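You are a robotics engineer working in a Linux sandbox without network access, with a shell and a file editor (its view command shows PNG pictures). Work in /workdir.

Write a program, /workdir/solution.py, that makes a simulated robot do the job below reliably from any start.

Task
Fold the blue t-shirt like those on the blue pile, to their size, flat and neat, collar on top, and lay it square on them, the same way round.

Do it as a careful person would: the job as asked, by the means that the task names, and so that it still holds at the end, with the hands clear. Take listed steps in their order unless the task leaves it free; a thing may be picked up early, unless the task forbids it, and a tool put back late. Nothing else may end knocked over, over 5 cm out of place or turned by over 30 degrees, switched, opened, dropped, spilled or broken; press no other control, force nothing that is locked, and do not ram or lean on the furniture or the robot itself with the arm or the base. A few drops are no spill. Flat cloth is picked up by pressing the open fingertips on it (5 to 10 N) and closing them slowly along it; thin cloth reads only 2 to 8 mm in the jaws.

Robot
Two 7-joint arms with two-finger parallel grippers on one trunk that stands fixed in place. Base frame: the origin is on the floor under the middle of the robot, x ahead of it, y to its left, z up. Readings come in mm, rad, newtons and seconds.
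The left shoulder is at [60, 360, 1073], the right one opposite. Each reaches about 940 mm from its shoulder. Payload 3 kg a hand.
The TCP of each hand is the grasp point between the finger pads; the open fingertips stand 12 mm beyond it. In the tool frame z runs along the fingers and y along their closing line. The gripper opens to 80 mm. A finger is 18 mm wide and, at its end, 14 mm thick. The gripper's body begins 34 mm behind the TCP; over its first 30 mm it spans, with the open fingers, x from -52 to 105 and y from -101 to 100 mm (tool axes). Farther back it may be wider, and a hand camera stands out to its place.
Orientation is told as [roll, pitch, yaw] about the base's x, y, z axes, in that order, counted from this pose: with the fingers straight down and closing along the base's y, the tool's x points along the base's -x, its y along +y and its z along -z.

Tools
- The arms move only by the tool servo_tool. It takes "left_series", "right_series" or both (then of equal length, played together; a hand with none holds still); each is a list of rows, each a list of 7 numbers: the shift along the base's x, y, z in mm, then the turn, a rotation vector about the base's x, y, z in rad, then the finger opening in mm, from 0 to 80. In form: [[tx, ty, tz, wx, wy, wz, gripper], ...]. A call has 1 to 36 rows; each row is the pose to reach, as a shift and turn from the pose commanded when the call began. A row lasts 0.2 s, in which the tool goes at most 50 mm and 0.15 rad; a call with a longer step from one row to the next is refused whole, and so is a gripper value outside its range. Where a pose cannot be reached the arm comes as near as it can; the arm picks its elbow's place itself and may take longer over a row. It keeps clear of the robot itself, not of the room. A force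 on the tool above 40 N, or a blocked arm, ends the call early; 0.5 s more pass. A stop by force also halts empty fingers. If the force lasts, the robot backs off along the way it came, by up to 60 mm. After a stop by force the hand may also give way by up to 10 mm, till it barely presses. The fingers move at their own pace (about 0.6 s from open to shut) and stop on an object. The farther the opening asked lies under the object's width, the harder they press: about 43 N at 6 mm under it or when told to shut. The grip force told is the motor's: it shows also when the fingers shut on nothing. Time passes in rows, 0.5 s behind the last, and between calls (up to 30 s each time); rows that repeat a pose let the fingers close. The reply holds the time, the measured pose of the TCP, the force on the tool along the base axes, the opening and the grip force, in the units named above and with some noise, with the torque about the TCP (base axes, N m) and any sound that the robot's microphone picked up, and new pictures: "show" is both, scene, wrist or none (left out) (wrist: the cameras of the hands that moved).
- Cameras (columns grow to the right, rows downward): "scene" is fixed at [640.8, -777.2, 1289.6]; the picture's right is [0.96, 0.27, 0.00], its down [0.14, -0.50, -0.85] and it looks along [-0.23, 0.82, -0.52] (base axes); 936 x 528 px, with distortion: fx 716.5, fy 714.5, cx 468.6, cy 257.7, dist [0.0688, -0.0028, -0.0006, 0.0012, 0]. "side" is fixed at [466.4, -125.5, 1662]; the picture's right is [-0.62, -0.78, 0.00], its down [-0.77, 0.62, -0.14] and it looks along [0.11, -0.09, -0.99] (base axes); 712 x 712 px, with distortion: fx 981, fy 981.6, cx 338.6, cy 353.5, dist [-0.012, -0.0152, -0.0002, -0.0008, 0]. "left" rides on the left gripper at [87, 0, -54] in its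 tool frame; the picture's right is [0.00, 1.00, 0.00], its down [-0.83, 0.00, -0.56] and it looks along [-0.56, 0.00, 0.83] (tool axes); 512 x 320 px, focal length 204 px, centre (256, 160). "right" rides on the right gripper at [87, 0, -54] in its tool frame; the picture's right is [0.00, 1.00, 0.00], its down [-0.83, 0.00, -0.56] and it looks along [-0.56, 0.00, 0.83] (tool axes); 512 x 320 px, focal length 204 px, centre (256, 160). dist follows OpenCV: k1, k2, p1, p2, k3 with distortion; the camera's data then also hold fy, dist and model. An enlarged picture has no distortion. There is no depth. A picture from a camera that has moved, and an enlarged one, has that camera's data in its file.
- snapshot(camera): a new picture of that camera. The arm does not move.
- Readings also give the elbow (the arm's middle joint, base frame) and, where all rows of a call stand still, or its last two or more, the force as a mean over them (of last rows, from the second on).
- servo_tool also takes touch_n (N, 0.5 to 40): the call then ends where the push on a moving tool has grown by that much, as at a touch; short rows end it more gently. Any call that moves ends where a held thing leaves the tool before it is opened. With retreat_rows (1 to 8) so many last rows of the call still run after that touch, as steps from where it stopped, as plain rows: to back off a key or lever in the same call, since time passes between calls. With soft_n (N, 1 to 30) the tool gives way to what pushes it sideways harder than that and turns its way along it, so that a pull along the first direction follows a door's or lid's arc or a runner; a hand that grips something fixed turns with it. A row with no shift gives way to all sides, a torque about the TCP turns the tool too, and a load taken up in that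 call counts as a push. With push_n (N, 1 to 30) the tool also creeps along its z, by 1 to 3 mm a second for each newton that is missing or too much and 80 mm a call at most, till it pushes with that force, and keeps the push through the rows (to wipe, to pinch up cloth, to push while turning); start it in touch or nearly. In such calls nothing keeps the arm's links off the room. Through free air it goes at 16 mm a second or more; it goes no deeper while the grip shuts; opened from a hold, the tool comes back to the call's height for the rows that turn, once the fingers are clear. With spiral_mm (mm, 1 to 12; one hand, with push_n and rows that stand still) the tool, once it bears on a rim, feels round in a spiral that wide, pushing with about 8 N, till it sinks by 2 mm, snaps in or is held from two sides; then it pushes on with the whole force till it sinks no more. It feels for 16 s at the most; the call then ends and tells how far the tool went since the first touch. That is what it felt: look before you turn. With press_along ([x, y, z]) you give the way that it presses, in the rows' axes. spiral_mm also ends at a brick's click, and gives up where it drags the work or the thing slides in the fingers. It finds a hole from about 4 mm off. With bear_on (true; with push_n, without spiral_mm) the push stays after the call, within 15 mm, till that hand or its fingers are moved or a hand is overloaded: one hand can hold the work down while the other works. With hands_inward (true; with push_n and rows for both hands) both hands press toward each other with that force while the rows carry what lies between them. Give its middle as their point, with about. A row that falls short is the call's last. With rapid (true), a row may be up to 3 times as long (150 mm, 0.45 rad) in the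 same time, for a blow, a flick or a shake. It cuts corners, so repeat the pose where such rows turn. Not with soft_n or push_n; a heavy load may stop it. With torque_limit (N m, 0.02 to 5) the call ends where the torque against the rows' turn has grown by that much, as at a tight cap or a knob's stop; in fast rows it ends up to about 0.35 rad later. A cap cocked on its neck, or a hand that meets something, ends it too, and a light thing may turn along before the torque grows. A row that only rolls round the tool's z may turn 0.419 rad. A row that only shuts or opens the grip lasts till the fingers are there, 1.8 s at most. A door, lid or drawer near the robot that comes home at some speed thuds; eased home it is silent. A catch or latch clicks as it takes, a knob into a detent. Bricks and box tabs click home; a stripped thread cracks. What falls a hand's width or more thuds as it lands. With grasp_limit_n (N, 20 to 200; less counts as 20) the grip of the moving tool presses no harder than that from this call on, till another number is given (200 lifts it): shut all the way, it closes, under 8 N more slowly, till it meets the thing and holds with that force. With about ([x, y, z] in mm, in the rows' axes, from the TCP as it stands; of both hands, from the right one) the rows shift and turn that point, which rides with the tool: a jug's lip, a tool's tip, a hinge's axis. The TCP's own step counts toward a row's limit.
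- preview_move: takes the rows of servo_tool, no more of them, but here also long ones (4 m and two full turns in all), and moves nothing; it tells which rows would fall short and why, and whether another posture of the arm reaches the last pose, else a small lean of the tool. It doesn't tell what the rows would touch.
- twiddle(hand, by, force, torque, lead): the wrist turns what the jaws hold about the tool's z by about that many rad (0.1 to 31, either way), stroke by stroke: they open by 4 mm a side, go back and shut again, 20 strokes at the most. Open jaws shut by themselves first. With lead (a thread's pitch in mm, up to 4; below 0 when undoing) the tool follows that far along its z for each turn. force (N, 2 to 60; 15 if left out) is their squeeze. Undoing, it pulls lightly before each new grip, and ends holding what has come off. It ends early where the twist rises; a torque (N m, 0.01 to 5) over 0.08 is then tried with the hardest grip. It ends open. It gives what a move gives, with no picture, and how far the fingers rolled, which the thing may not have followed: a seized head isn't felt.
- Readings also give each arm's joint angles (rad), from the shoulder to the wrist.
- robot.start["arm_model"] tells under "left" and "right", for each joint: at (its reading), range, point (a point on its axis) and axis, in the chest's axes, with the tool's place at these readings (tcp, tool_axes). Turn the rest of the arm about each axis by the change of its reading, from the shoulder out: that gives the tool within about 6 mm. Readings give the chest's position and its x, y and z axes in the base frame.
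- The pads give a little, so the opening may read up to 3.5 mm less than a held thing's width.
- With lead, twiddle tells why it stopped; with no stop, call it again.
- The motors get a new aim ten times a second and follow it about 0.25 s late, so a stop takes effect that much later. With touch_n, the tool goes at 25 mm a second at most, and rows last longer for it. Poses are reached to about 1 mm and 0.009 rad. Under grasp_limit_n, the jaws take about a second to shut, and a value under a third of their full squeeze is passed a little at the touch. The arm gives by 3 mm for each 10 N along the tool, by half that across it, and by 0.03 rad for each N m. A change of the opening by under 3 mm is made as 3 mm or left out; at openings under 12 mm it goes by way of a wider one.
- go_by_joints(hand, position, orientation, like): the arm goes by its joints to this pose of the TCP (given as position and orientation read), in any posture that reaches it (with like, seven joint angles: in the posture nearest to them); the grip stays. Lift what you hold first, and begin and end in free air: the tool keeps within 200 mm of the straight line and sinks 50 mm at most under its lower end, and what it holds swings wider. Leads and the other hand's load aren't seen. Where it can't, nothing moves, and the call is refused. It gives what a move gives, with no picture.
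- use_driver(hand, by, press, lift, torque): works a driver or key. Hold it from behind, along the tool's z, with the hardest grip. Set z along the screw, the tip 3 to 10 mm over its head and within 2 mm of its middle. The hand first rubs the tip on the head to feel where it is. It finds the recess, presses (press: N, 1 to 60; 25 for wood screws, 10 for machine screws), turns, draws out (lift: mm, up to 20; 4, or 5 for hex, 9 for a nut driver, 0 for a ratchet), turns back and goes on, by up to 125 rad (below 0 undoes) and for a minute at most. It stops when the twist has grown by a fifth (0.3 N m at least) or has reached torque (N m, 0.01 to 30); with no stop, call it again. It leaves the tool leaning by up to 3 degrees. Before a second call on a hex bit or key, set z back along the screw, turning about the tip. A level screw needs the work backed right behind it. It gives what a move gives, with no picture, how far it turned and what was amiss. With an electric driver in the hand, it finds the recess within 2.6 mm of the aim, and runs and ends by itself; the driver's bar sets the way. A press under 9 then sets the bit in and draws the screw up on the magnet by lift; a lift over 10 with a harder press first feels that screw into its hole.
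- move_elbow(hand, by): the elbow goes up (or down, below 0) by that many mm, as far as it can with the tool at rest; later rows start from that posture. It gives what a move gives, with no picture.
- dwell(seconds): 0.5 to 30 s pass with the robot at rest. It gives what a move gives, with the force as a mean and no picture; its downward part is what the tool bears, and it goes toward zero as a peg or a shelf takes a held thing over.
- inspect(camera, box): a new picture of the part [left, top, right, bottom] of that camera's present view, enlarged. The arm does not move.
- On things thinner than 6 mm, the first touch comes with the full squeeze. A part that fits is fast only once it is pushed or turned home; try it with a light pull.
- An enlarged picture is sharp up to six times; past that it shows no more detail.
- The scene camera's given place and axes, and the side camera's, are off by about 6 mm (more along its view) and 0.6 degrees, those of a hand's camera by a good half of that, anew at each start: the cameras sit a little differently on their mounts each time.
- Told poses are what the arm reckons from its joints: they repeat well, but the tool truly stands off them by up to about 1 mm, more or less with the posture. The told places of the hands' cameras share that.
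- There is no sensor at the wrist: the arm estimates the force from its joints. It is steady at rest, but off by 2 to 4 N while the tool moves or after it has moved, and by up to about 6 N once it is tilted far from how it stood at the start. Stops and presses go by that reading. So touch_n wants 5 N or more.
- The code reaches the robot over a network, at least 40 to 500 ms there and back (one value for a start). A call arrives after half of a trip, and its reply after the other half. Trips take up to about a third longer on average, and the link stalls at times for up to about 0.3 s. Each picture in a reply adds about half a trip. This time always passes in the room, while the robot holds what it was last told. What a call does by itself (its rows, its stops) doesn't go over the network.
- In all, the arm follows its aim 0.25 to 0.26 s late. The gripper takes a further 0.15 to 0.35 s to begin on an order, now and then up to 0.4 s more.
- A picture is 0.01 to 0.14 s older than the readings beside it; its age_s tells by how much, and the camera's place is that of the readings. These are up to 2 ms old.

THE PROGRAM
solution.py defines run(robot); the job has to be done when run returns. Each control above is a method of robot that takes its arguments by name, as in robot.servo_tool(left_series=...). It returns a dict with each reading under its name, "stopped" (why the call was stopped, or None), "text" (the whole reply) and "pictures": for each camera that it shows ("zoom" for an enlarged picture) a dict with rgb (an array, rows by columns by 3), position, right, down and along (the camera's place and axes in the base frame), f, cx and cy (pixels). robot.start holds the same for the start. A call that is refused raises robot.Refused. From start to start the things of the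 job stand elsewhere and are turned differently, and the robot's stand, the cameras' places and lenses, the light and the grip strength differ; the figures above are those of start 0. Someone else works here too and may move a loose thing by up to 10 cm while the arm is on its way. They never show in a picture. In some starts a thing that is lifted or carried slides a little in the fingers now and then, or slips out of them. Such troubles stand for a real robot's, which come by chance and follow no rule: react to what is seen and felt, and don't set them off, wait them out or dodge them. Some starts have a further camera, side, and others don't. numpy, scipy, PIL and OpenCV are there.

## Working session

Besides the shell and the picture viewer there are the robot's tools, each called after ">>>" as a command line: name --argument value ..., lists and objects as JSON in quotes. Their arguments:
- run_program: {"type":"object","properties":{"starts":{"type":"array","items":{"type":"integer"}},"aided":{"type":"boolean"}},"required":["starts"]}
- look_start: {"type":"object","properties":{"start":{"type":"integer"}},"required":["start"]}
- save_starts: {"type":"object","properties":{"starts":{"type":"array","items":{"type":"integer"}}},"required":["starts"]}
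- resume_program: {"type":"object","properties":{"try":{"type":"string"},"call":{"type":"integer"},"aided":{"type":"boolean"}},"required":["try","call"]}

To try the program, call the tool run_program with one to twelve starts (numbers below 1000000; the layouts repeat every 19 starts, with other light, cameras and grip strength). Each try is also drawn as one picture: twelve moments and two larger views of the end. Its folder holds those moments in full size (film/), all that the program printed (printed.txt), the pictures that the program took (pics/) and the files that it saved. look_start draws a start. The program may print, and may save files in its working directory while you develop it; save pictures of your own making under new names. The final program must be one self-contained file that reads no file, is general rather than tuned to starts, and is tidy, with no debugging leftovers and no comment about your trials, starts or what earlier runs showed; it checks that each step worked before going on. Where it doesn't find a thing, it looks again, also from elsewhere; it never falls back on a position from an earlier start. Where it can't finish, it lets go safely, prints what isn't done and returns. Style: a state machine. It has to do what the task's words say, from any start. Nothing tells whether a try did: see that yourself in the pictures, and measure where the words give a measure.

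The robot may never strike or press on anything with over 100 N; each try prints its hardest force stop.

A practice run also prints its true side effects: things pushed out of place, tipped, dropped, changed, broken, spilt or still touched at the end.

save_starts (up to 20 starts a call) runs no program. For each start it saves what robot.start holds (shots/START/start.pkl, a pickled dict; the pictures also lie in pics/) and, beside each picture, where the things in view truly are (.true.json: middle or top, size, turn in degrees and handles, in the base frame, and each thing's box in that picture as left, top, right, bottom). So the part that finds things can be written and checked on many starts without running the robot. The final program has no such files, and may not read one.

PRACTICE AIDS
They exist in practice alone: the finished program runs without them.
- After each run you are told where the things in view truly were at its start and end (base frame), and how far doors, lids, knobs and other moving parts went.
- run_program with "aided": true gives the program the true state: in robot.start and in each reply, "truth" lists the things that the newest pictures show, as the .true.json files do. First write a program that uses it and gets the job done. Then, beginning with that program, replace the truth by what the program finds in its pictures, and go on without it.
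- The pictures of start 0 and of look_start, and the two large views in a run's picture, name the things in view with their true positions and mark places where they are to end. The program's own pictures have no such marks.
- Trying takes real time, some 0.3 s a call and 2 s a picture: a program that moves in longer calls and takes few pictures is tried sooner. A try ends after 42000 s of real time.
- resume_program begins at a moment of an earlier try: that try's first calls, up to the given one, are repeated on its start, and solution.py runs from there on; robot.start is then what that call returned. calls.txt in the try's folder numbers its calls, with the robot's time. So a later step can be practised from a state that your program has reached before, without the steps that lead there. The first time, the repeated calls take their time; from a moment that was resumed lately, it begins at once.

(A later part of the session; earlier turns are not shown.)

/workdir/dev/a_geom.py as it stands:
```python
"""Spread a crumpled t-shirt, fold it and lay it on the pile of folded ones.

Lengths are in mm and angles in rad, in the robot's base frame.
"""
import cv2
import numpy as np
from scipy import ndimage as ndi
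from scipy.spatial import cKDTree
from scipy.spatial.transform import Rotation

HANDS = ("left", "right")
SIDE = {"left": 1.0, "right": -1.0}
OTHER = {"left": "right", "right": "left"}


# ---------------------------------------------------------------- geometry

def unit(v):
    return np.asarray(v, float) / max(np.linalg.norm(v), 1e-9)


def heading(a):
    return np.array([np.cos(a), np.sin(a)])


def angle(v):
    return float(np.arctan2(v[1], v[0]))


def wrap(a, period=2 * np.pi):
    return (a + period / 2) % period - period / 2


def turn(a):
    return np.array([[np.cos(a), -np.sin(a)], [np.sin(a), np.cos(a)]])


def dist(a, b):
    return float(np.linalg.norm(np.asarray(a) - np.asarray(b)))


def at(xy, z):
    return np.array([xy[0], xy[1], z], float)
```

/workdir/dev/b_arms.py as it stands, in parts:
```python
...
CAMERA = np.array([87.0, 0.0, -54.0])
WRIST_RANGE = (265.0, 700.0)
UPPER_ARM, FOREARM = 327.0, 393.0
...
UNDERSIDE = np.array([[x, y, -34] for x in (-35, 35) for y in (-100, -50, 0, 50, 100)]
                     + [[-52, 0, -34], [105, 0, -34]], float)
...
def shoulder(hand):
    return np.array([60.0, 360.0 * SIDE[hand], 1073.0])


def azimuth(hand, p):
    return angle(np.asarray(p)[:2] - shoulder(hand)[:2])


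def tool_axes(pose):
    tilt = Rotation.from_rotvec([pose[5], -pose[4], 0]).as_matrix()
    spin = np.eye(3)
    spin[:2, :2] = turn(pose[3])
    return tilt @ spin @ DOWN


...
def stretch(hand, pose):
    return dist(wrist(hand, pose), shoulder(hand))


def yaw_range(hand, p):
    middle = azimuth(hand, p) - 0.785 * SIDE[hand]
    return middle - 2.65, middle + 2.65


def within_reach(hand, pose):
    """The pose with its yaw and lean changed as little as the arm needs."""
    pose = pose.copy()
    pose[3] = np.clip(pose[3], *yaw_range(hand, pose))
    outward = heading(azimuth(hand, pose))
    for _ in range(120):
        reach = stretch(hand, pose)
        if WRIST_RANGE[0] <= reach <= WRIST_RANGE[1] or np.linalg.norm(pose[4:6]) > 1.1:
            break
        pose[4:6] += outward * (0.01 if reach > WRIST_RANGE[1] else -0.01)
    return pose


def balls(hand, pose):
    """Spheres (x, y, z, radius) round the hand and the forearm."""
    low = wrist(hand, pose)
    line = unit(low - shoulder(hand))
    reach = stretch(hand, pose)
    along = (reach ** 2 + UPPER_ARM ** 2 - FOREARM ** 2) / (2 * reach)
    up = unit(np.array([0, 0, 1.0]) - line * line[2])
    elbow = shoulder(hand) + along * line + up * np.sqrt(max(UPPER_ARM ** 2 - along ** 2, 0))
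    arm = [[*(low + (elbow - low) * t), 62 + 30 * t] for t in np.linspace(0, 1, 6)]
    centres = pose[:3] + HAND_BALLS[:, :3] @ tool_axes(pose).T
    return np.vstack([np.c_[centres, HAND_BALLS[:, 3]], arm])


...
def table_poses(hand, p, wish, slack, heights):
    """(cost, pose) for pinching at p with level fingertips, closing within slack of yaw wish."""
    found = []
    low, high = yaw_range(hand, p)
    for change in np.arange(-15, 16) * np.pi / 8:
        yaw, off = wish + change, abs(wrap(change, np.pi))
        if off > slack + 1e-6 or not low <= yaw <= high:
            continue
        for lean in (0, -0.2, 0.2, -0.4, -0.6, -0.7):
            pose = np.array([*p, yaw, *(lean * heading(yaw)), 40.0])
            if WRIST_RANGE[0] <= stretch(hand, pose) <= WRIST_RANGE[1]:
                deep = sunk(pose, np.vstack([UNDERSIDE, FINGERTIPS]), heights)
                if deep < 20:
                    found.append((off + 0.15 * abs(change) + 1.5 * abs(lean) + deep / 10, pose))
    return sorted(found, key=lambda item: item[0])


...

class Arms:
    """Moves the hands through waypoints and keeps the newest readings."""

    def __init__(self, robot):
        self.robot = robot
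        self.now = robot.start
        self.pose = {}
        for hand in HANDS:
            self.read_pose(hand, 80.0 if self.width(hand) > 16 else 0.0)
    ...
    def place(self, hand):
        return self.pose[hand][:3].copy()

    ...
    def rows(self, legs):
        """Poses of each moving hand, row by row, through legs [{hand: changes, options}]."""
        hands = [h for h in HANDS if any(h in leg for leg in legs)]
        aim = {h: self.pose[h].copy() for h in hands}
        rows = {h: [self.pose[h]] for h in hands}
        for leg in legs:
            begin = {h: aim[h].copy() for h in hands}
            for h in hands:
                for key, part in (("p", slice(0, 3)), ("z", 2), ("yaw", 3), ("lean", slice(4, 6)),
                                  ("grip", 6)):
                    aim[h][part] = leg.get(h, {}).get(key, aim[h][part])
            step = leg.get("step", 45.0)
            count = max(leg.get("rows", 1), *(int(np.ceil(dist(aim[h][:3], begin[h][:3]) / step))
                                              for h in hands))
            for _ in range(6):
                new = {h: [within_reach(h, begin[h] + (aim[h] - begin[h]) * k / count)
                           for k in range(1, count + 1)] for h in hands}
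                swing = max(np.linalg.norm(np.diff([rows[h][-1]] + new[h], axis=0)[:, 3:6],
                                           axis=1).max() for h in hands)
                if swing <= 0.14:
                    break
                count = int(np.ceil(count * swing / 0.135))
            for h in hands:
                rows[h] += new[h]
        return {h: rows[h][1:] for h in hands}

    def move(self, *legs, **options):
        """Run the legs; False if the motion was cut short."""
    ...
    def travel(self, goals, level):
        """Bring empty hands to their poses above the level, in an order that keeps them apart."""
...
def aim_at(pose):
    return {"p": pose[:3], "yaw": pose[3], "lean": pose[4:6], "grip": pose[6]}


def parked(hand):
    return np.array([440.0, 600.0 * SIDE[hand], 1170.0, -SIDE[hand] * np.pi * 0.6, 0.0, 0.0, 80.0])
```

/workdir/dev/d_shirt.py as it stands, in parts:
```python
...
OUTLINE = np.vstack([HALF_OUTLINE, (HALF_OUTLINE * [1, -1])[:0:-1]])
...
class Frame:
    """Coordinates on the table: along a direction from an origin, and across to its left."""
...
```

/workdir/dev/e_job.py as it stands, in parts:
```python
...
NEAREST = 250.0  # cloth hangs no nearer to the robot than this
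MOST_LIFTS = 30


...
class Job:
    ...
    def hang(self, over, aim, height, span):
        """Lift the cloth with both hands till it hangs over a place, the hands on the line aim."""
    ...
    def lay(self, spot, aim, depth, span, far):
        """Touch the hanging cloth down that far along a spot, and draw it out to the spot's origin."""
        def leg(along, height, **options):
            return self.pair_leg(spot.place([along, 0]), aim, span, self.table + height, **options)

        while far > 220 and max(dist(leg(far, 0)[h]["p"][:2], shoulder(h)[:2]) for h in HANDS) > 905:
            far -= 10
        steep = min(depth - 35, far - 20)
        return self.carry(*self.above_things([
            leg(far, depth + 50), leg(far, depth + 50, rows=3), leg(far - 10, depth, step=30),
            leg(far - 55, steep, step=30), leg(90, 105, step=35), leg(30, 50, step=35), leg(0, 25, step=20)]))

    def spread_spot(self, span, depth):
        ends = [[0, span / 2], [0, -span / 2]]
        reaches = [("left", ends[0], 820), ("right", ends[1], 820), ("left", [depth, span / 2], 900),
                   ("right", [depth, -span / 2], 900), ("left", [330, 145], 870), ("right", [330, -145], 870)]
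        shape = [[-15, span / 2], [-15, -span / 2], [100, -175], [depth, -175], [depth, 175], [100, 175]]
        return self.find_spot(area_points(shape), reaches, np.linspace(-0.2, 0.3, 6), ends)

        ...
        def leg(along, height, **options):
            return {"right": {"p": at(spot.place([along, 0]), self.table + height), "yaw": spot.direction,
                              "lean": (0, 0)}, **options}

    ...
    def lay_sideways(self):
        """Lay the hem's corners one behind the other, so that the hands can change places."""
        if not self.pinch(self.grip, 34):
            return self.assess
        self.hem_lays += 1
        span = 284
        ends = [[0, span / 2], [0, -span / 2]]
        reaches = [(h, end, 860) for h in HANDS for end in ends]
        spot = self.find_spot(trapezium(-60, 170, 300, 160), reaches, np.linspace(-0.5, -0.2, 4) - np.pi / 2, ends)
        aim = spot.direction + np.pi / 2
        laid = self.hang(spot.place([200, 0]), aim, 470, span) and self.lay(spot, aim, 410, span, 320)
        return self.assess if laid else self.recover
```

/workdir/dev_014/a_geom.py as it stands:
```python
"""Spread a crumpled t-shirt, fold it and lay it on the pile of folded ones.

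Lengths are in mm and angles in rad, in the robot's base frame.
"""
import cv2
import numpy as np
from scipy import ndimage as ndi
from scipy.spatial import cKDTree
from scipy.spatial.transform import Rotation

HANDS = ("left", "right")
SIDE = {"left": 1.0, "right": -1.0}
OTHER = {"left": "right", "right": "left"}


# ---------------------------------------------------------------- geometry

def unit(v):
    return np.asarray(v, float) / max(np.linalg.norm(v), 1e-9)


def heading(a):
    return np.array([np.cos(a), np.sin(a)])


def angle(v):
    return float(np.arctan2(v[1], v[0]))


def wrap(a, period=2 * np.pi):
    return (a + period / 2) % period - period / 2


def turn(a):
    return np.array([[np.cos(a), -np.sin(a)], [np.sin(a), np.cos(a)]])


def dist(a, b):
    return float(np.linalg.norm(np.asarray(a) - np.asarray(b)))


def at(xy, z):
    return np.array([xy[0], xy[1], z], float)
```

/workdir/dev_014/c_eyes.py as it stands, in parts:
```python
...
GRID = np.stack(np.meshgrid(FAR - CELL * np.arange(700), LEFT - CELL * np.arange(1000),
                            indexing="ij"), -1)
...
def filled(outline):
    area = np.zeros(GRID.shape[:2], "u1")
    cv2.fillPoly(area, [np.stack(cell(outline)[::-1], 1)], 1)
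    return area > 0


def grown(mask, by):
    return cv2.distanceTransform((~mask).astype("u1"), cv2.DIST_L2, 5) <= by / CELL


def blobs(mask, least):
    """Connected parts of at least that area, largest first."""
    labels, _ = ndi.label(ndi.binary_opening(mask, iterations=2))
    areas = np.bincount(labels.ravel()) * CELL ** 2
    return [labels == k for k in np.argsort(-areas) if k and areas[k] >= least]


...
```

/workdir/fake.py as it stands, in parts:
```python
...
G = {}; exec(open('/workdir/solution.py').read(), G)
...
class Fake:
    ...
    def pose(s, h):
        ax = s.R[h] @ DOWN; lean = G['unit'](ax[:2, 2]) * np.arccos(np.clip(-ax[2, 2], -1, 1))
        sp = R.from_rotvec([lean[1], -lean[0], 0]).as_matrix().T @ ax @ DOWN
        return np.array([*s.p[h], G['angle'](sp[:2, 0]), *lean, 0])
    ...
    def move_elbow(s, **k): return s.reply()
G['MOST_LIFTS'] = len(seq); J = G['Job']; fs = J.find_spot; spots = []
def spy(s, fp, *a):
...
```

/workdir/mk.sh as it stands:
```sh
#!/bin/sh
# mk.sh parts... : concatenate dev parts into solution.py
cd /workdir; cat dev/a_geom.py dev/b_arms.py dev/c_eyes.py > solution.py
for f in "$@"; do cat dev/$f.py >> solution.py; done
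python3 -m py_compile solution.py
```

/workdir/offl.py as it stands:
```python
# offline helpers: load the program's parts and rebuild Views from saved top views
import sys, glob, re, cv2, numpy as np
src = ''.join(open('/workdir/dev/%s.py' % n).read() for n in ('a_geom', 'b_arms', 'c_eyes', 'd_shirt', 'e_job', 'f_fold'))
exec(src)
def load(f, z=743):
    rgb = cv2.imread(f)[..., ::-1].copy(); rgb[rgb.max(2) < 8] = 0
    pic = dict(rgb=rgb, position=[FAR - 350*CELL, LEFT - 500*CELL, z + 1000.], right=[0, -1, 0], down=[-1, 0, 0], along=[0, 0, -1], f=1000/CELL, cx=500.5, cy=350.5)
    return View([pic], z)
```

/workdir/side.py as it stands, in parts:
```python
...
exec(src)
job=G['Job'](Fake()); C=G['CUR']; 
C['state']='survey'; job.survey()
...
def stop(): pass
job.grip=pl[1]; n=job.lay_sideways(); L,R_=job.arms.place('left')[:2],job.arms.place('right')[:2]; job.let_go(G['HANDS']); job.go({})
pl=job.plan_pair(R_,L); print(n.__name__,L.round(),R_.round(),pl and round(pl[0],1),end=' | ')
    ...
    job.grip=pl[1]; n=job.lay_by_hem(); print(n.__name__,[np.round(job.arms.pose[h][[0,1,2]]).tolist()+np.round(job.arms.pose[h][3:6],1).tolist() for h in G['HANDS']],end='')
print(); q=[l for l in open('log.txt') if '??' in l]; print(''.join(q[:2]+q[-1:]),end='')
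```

```bash
cd /workdir && cat > /tmp/r.py <<'E'
exec(open('/workdir/offl.py').read())
for z in (755,800,1000,1200,1250):
  out=[]
  for lean in (0,.2,.4,.6,.7,.8,.9,1.0,1.1):
    r=600
    while stretch('left',np.array([60+r,360,z,-np.pi,lean,0,0]))<700: r+=1
    out.append(r)
  print(z,out)
for l in (.6,.7,.8,.9,1.0):
  p=np.array([0,0,15,np.pi,l,0,0]); print(l,(p[:3]+UNDERSIDE@tool_axes(p).T)[:,2].min().round())
E
python3 /tmp/r.py; sed -i "s/^job.grip=pl\[1\]; n=job.lay_side/if not pl: print([round(G['dist'](q,G['shoulder'](h)[:2])) for h,q in zip(G['HANDS'],(a,b))],[len(G['table_poses'](h,G['at'](q,755),0,1.6,job.heights)) for h,q in zip(G['HANDS'],(a,b))]); sys.exit()\njob.grip=pl[1]; n=job.lay_side/" side.py;  for s in 19 31; do python3 side.py runs/014_start$s 3 | tail -2; done
```

```text
755 [780, 815, 843, 862, 867, 869, 868, 864, 856]
800 [785, 822, 852, 873, 880, 883, 884, 882, 876]
1000 [776, 819, 857, 888, 901, 910, 917, 921, 923]
1200 [704, 754, 802, 845, 863, 879, 892, 903, 910]
1250 [674, 727, 778, 823, 843, 861, 876, 888, 898]
0.6 14.0
0.7 8.0
0.8 1.0
0.9 -5.0
1.0 -10.0
start19 edge 432 moved False hem [798. -97.] [ 798. -383.] None | [868, 738] [0, 55]
start31 edge 489 moved False hem [860.  -2.] [ 860. -288.] None | [879, 804] [0, 15]
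```

```bash
cd /workdir && cat dev/a_geom.py dev/b_arms.py > solution.py && cat >> solution.py <<'E'

def run(robot):
    arms = Arms(robot); h = 'left'
    arms.travel({k: parked(k) for k in HANDS}, 1100)
    for yaw0 in (-np.pi - 0.5, -1.6):
        start = np.array([640., 50, 1100, yaw0, 0.2, -0.1, 80]); arms.move({h: aim_at(start)})
        base = arms.pose[h]
        for z in (755, 800, 1200):
            for lean in (0, 0.4, 0.7, 0.9):
                def ok(r):
                    p = np.array([*(shoulder(h)[:2] + r * heading(-0.5)), z, yaw0, *(lean * heading(-0.5)), 80])
                    row = [*(p[:3] - base[:3]).tolist(), *Rotation.from_matrix(tool_axes(p) @ tool_axes(base).T).as_rotvec().tolist(), 80]
                    t = robot.preview_move(left_series=[row])['text']
                    return ('short' not in t or 'none' in t.split('\n')[0].lower()), p, t
                lo, hi = 600., 980.
                for _ in range(7):
                    m = (lo + hi) / 2
                    if ok(m)[0]: lo = m
                    else: hi = m
                print(round(yaw0, 1), z, lean, round(lo), round(stretch(h, ok(lo)[1])))
    print(ok(lo)[2][:300]); print(ok(hi + 5)[2][:400])
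E
```

```text
(no output)
```

>>> run_program --starts '[0]' --aided true

```text
start 0: the program ran to its end; ended at 51 s after 198 calls; force stops 0; side effects: none; picture: runs/015_start0/film.png
truly, at the start (base frame, mm): blue t-shirt middle [603.0, -240.0, 762.0], its own corners (two of the hem, then the upper outer ends) [[551.0, -262.0, 743.0], [607.0, -234.0, 742.0], [634.0, -303.0, 741.0], [561.0, -124.0, 742.0]], the middle of its top edge [649.0, -206.0, 742.0], 22% lying open; red pilot middle [538.0, 272.0, 758.0], turned -90.0 degrees; folded blue t-shirt middle [732.0, 40.0, 771.0], turned -88.0 degrees; folded blue t-shirt middle [742.0, 45.0, 750.0], turned -91.0 degrees; blue pilot middle [678.0, 272.0, 758.0], turned -90.0 degrees; wing thumb nut middle [608.0, 322.0, 746.0], turned -90.0 degrees; red tail fin middle [528.0, 362.0, 768.0], turned -82.0 degrees; brass sleeve middle [678.0, 332.0, 762.0], turned -90.0 degrees; wing thumb nut middle [608.0, 382.0, 746.0], turned -90.0 degrees; wing strut middle [790.0, 275.0, 792.0], turned -90.0 degrees; wooden propeller middle [744.0, 332.0, 768.0], turned -90.0 degrees; brass sleeve middle [678.0, 382.0, 762.0], turned -90.0 degrees; wing strut middle [790.0, 313.0, 792.0], turned -90.0 degrees; yellow cloth middle [706.0, -567.0, 761.0], its own corners [[640.0, -506.0, 741.0], [594.0, -568.0, 761.0], [812.0, -644.0, 743.0], [751.0, -455.0, 743.0]], 24% lying open
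truly, at the end (base frame, mm): blue t-shirt middle [603.0, -240.0, 762.0], its own corners (two of the hem, then the upper outer ends) [[551.0, -262.0, 743.0], [607.0, -234.0, 742.0], [634.0, -303.0, 741.0], [561.0, -124.0, 742.0]], the middle of its top edge [649.0, -206.0, 742.0], 22% lying open; folded blue t-shirt middle [732.0, 40.0, 771.0], turned -88.0 degrees; folded blue t-shirt middle [742.0, 45.0, 750.0], turned -91.0 degrees; wing strut middle [790.0, 275.0, 792.0], turned -90.0 degrees; blue pilot middle [678.0, 272.0, 758.0], turned -90.0 degrees; red pilot middle [538.0, 272.0, 758.0], turned -90.0 degrees; wing strut middle [790.0, 313.0, 792.0], turned -90.0 degrees; wooden propeller middle [744.0, 332.0, 768.0], turned -90.0 degrees; brass sleeve middle [678.0, 332.0, 762.0], turned -90.0 degrees; wing thumb nut middle [608.0, 322.0, 746.0], turned -90.0 degrees
-3.6 755 0 799 720
-3.6 755 0.4 864 721
-3.6 755 0.7 888 721
-3.6 755 0.9 888 719
-3.6 800 0 805 720
-3.6 800 0.4 873 721
-3.6 800 0.7 900 720
-3.6 800 0.9 906 721
-3.6 1200 0 728 722
-3.6 1200 0.4 823 719
-3.6 1200 0.7 885 722
-3.6 1200 0.9 912 720
-1.6 755 0 799 720
-1.6 755 0.4 864 721
-1.6 755 0.7 888 721
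-1.6 755 0.9 888 719
-1.6 800 0 805 720
-1.6 800 0.4 873 721
-1.6 800 0.7 900 720
-1.6 800 0.9 906 721
-1.6 1200 0 728 722
-1.6 1200 0.4 826 722
-1.6 1200 0.7 885 722
-1.6 1200 0.9 912 720
every row is in reach
left hand would fall short: row 1 (row 1: the arm is stretched; short by 11.0 mm and 0.017 rad; no clear posture reaches the last pose from here)
```

```bash
cd /workdir && python3 - <<'E'
s=open('dev/b_arms.py').read()
s=s.replace('WRIST_RANGE = (265.0, 700.0)','WRIST_RANGE = (265.0, 712.0)')
i=s.index('def within_reach'); j=s.index('def balls')
s=s[:i]+'''def within_reach(hand, pose):
    """The pose with its yaw, its lean and at last its place changed as little as the arm needs."""
    pose = pose.copy()
    pose[3] = np.clip(pose[3], *yaw_range(hand, pose))
    outward = heading(azimuth(hand, pose))
    for _ in range(200):
        reach = stretch(hand, pose)
        if WRIST_RANGE[0] <= reach <= WRIST_RANGE[1]:
            break
        sign = np.sign(reach - WRIST_RANGE[1])
        if sign * pose[4:6] @ outward < 0.75:
            pose[4:6] += 0.01 * sign * outward
        else:
            pose[:2] -= 2 * sign * outward
    return pose


'''+s[j:]
i=s.index('            step = leg.get("step"'); j=s.index('        return {h: rows[h][1:]')
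s=s[:i]+'''            count = max(leg.get("rows", 1), *(row_count(begin[h], aim[h], leg.get("step", 45)) for h in hands))
            for k in range(1, count + 1):
                ends = {h: within_reach(h, begin[h] + (aim[h] - begin[h]) * k / count) for h in hands}
                parts = max(1, *(row_count(rows[h][-1], ends[h], 49, 0.145) for h in hands))
                for h in hands:
                    rows[h] += list(np.linspace(rows[h][-1], ends[h], parts + 1)[1:])
'''+s[j:]
s=s.replace('''class Arms:''','''def row_count(begin, end, step, swing=0.135):
    return int(np.ceil(max(dist(begin[:3], end[:3]) / step, dist(begin[3:6], end[3:6]) / swing)))


class Arms:''')
s=s.replace('''                    found.append((off + 0.15 * abs(change) + 1.5 * abs(lean) + deep / 10, pose))''','''                    strain = max(0.0, stretch(hand, pose) - 698) / 30
                    found.append((off + 0.15 * abs(change) + 1.5 * abs(lean) + deep / 10 + strain, pose))''')
open('dev/b_arms.py','w').write(s)
s=open('dev/e_job.py').read()
s=s.replace('''        self.spot''','''        self.spot''')
s=s.replace('''            leg(far - 55, steep, step=30), leg(90, 105, step=35), leg(30, 50, step=35), leg(0, 25, step=20)]))
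''','''            leg(far - 55, steep, step=30), leg(90, 105, step=35), leg(30, 50, step=35), leg(0, 30, step=20),
            leg(back / 2, 30 + back / 4, step=20), leg(back, 25, step=20)]))
''')
s=s.replace('''        steep = min(depth - 35, far - 20)
''','''        steep, back = min(depth - 35, far - 20), max(0.0, self.edge + 50 - spot.origin[0])
''')
s=s.replace('''draw it out to the spot's origin."""''','''draw it out to the spot's origin.

        An end that comes to the table's edge is then set back from it.
        """''')
s=s.replace("np.linspace(-0.2, 0.3, 6), ends)","np.linspace(-0.2, 0.3, 6), np.add(ends, [60, 0]), NEAREST + 80)")
s=s.replace('("left", [330, 145], 870), ("right", [330, -145], 870)]','("left", [330, 145], 840), ("right", [330, -145], 840)]')
s=s.replace('''np.linspace(-0.5, -0.2, 4) - np.pi / 2, ends)''','''[SD - np.pi / 2], ends)''')
s=s.replace('''self.hang(spot.place([200, 0]), aim, 470, span) and self.lay(spot, aim, 410, span, 320)''','''self.hang(spot.place([150, 0]), aim, 470, span) and self.lay(spot, aim, 410, span, 270)''')
s=s.replace('MOST_LIFTS = 30','MOST_LIFTS = 30\nSD = 0.0')
open('dev/e_job.py','w').write(s)
s=open('side.py').read()
s=s.replace("job=G['Job']","G['SD']=float(os.environ.get('SD',0)); job=G['Job']").replace("print(); q=[l for l in open('log.txt') if '??' in l]; print(''.join(q[:2]+q[-1:]),end='')","q=[int(l.split()[2]) for l in open('log.txt') if '?? gap' in l]; print(' gap',min(q+[10]),len([l for l in open('log.txt') if '?? reach' in l]))")
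open('side.py','w').write(s)
E
./mk.sh d_shirt e_job f_fold x_dev y_hooks; for sd in 0.0 0.15; do for s in 19 21 22 28 31 33 35; do SD=$sd python3 side.py runs/014_start$s 3 2>&1 | tail -2 | sed 's/moved False//' ; done; done
```

```text
start19 edge 432  hem [761. -96.] [ 789. -381.] 3.3 | assess [ 756. -135.] [ 472. -135.] 1.4 | assess [[836.0, -88.0, 808.0, -4.0, 0.6, -0.4], [836.0, -372.0, 762.0, 1.6, 0.0, 0.0]] gap 10 0
start21 edge 392  hem [756.  82.] [ 756. -204.] 0.3 | assess [714.  64.] [430.  64.] 0.5 | assess [[794.0, 91.0, 762.0, -1.6, 0.0, 0.0], [794.0, -193.0, 762.0, 1.6, 0.0, 0.0]] gap 7 0
start22 edge 340  hem [ 703. -108.] [ 703. -394.] 0.3 | assess [ 662. -124.] [ 378. -124.] 0.3 | assess [[772.0, -140.0, 776.0, -1.6, 0.4, -0.3], [772.0, -424.0, 762.0, 1.6, 0.0, 0.0]] gap 10 0
start28 edge 338  hem [703. 124.] [ 703. -162.] 0.3 | assess [662. 106.] [378. 106.] 0.2 | assess [[772.0, 133.0, 762.0, -1.6, 0.0, 0.0], [772.0, -151.0, 762.0, 1.6, 0.0, 0.0]] gap 6 0
start31 edge 489  hem [813.  -2.] [ 842. -286.] 3.2 | assess [809. -51.] [525. -51.] 2.2 | assess [[875.0, 12.0, 774.0, -3.8, 0.7, -0.3], [888.0, -277.0, 767.0, 1.6, 0.2, 0.0]] gap 8 0
start33 edge 240  hem [666. 145.] [ 695. -139.] 0.0 | assess [568. 117.] [284. 117.] 0.0 | assess [[795.0, 112.0, 762.0, -1.7, 0.0, 0.0], [767.0, -170.0, 762.0, 1.5, 0.0, 0.0]] gap 10 0
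start35 edge 340  hem [ 703. -181.] [ 703. -467.] 1.7 | assess [ 662. -219.] [ 378. -219.] 0.5 | assess [[765.0, -186.0, 792.0, -1.6, 0.6, -0.5], [772.0, -476.0, 762.0, 1.6, 0.0, 0.0]] gap 10 0
start19 edge 432  hem [761. -96.] [ 789. -381.] 3.3 | assess [ 755. -124.] [ 474. -167.] 1.4 | assess [[836.0, -88.0, 808.0, -4.0, 0.6, -0.4], [836.0, -372.0, 762.0, 1.6, 0.0, 0.0]] gap 10 0
start21 edge 392  hem [756.  82.] [ 756. -204.] 0.3 | assess [713.  65.] [432.  22.] 1.4 | assess [[794.0, 91.0, 762.0, -3.8, 0.0, 0.0], [794.0, -193.0, 762.0, 1.6, 0.0, 0.0]] gap 10 0
start22 edge 340  hem [ 703. -108.] [ 703. -394.] 0.3 | assess [ 660. -114.] [ 380. -156.] 0.7 | assess [[772.0, -140.0, 776.0, -1.6, 0.4, -0.3], [772.0, -424.0, 762.0, 1.6, 0.0, 0.0]] gap 10 0
start28 edge 338  hem [703. 124.] [ 703. -162.] 0.3 | assess [660. 117.] [380.  75.] 0.6 | assess [[772.0, 133.0, 762.0, -1.6, 0.0, 0.0], [772.0, -151.0, 762.0, 1.6, 0.0, 0.0]] gap 10 0
start31 edge 489  hem [813.  -2.] [ 842. -286.] 3.2 | assess [807. -30.] [527. -72.] 3.5 | assess [[875.0, 12.0, 774.0, -3.8, 0.7, -0.3], [888.0, -277.0, 767.0, 1.6, 0.2, 0.0]] gap 10 0
start33 edge 240  hem [666. 145.] [ 695. -139.] 0.0 | assess [566. 149.] [285. 106.] 0.1 | assess [[795.0, 112.0, 762.0, -1.7, 0.0, 0.0], [767.0, -170.0, 762.0, 1.5, 0.0, 0.0]] gap 10 0
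start35 edge 340  hem [ 703. -181.] [ 703. -467.] 1.7 | assess [ 660. -208.] [ 380. -251.] 0.6 | assess [[765.0, -186.0, 792.0, -1.6, 0.6, -0.5], [772.0, -476.0, 762.0, 1.6, 0.0, 0.0]] gap 10 0
```

```bash
cd /workdir && sed -i 's/\[SD - np.pi \/ 2\], ends)/[0.1 - np.pi \/ 2], ends)/; /^SD = 0.0/d' dev/e_job.py && cat > synth.py <<'E'
exec(open('/workdir/offl.py').read())
import os,shutil
src,x,y,d=sys.argv[1],*map(float,sys.argv[2:5]); os.makedirs('/tmp/syn',exist_ok=True); os.system('rm -f /tmp/syn/*')
f=glob.glob(src+'/top_03*')[0]; im=cv2.imread(f); v=load(f); shutil.copy(f,'/tmp/syn/top_03_a.jpg'); shutil.copy(src+'/log.txt','/tmp/syn')
bl=blobs(v.blue,4000); b=min(bl[:2],key=lambda m:GRID[m][:,1].mean()); col=np.median(im[b],0); im[grown(b,25)]=np.median(im[v.green],0)
F=Frame([x,y],d)
for k,o in ((4,OUTLINE),(5,[[10,-92],[0,-52],[16,0],[0,52],[10,92],[427,92],[427,-92]]),(6,[[215,-92],[215,92],[435,92],[435,-92]])):
    a=im.copy(); o=np.array(o,float)-([60,0] if k==6 else 0); a[filled(F.place(o))]=col; cv2.imwrite('/tmp/syn/top_%02d_a.jpg'%k,a)
E
./mk.sh d_shirt e_job f_fold x_dev y_hooks; sed -i "s/G\['MOST_LIFTS'\] = len(seq)/G['MOST_LIFTS'] = len(seq)+1/" fake.py; python3 synth.py runs/014_start25 362 -51 0 && python3 fake.py /tmp/syn 4 4 5 6 6 | cut -c1-200 | tail -28;  python3 synth.py runs/014_start31 475 -150 0.05 && python3 fake.py /tmp/syn 4 4 5 6 6 | cut -c1-200 | tail -28
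```

```text
[0/0 #0] survey
[2/16 #7] find_pile
   pile ([583, 287], '-61.4', [182, 213], '0.92') top 780 table 740 edge 292
   pile ([590, 289], '-61.6', [193, 226], '0.92') top 749 table 740 edge 292
[2/31 #18] assess
   look 3 area 142 gear None None
   hem [[786, 107], [788, -209]] iou 0.99 [362, -52] 0.00 ne+0:1.0 sl+1:1.0 sh+1:1.0 he+1:1.0 sl-1:1.0 sh-1:1.0 he-1:1.0
[3/35 #22] fold_sides
   pinch {'l': ([472, 177, 753], 3.0, [-3.1, -0.0, -0.0], 0)}
   let go {'l': ([463, -81, 769], 3.0)}
   pinch {'l': ([472, -279, 753], 3.0, [-3.9, 0.1, -0.1], 0)}
   let go {'l': ([461, -23, 769], 3.0)}
[3/63 #34] fold_in_half
   look 4 area 77 gear None None
   pinch {'l': ([380, 18, 753], 3.0, [-1.6, -0.0, -0.2], 0), 'r': ([380, -119, 753], 3.0, [1.6, 0.0, 0.2], 0)}
   let go {'l': ([761, 20, 778], 3.0), 'r': ([761, -121, 778], 3.0)}
[4/85 #45] put_on_pile
   pile ([590, 289], '-61.6', [193, 226], '0.92') top 749 table 740 edge 292
   look 6 area 38 gear None None
   pinch {'l': ([537, 17, 753], 3.0, [-1.6, -0.0, -0.2], 0), 'r': ([537, -118, 753], 3.0, [1.6, 0.0, 0.2], 0)}
   let go {'l': ([479, 307, 775], 3.0), 'r': ([545, 185, 775], 3.0)}
[5/115 #61] check

   look 8 area 41 gear None None
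[7/180 #83] spread
   pinch {'l': ([827, -60, 753], 3.0, [-3.5, 0.7, -0.2], 0)}
   spot [499, -188] 0.10
   spot [499, -188] 0.10
[7/199 #90] assess
   let go {'r': ([561, -407, 765], 3.0), 'l': ([516, 40, 765], 3.0)}
   look 9 area 41 gear None None
[8/205 #95] hang_by_corner
[8/205 #95] draw_out
   pinch {'r': ([834, -205, 753], 3.0, [2.4, 0.2, -0.1], 0)}
   spot [583, -418] 1.20
[8/222 #101] take_tail
   look 10 area 41 gear None None
   let go {'r': ([583, -419, 800], 3.0)}
[8/230 #107] draw_out
   pinch {'r': ([827, -60, 753], 3.0, [3.6, 0.4, 0.2], 0)}
   spot [583, -418] 1.20
[8/250 #113] take_tail
   look 11 area 41 gear None None
[9/255 #117] spread
   pinch {'l': ([827, -60, 753], 3.0, [-3.5, 0.7, -0.2], 0)}
   spot [499, -188] 0.10
   spot [499, -188] 0.10
[9/275 #124] assess
   let go {'r': ([561, -407, 765], 3.0), 'l': ([516, 40, 765], 3.0)}
REPORT Not done: the shirt could not be spread, folded and laid on the pile.
```

```bash
cd /workdir && python3 fake.py /tmp/syn 4 4 5 6 6 | cut -c1-200 | head -22
```

```text
[0/0 #0] survey
[2/16 #7] find_pile
   pile ([743, 157], '-65.5', [183, 208], '0.93') top 780 table 740 edge 489
   pile ([748, 170], '-65.4', [194, 219], '0.93') top 749 table 740 edge 489
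[2/32 #18] assess
   look 3 area 138 gear None None
   hem [[891, 30], [909, -288]] iou 0.97 [475, -149] 0.05 ne+0:1.0 sl+1:0.3 sh+1:1.0 he+1:1.0 sl-1:1.0 sh-1:1.0 he-1:1.0
[3/36 #22] spread
   pinch {'l': ([506, -197, 753], 3.0, [-3.3, 0.7, -0.1], 0), 'r': ([889, -271, 753], 3.0, [3.0, 0.4, -0.1], 0)}
   spot [499, -188] 0.10
   spot [499, -188] 0.10
[3/60 #30] assess
   let go {'r': ([561, -407, 765], 3.0), 'l': ([516, 40, 765], 3.0)}
   look 4 area 138 gear None None
   hem [[891, 30], [909, -288]] iou 0.97 [475, -149] 0.05 ne+0:1.0 sl+1:0.3 sh+1:1.0 he+1:1.0 sl-1:1.0 sh-1:1.0 he-1:1.0
[4/67 #35] spread
   pinch {'l': ([506, -197, 753], 3.0, [-3.3, 0.7, -0.1], 0), 'r': ([889, -271, 753], 3.0, [3.0, 0.4, -0.1], 0)}
   spot [499, -188] 0.10
   spot [499, -188] 0.10
[4/91 #43] assess
   let go {'r': ([561, -407, 765], 3.0), 'l': ([516, 40, 765], 3.0)}
   look 5 area 77 gear None None
```

```bash
cd /workdir && sed -i "s/^FIRST = .*/FIRST = 'survey'; TLIMIT = 4200; MOST_LIFTS = 13/; s/^TRIAL = .*/TRIAL = {'slant': [10, 25, 40]}/" dev/y_hooks.py && ./mk.sh d_shirt e_job f_fold x_dev y_hooks
```

```text
(no output)
```

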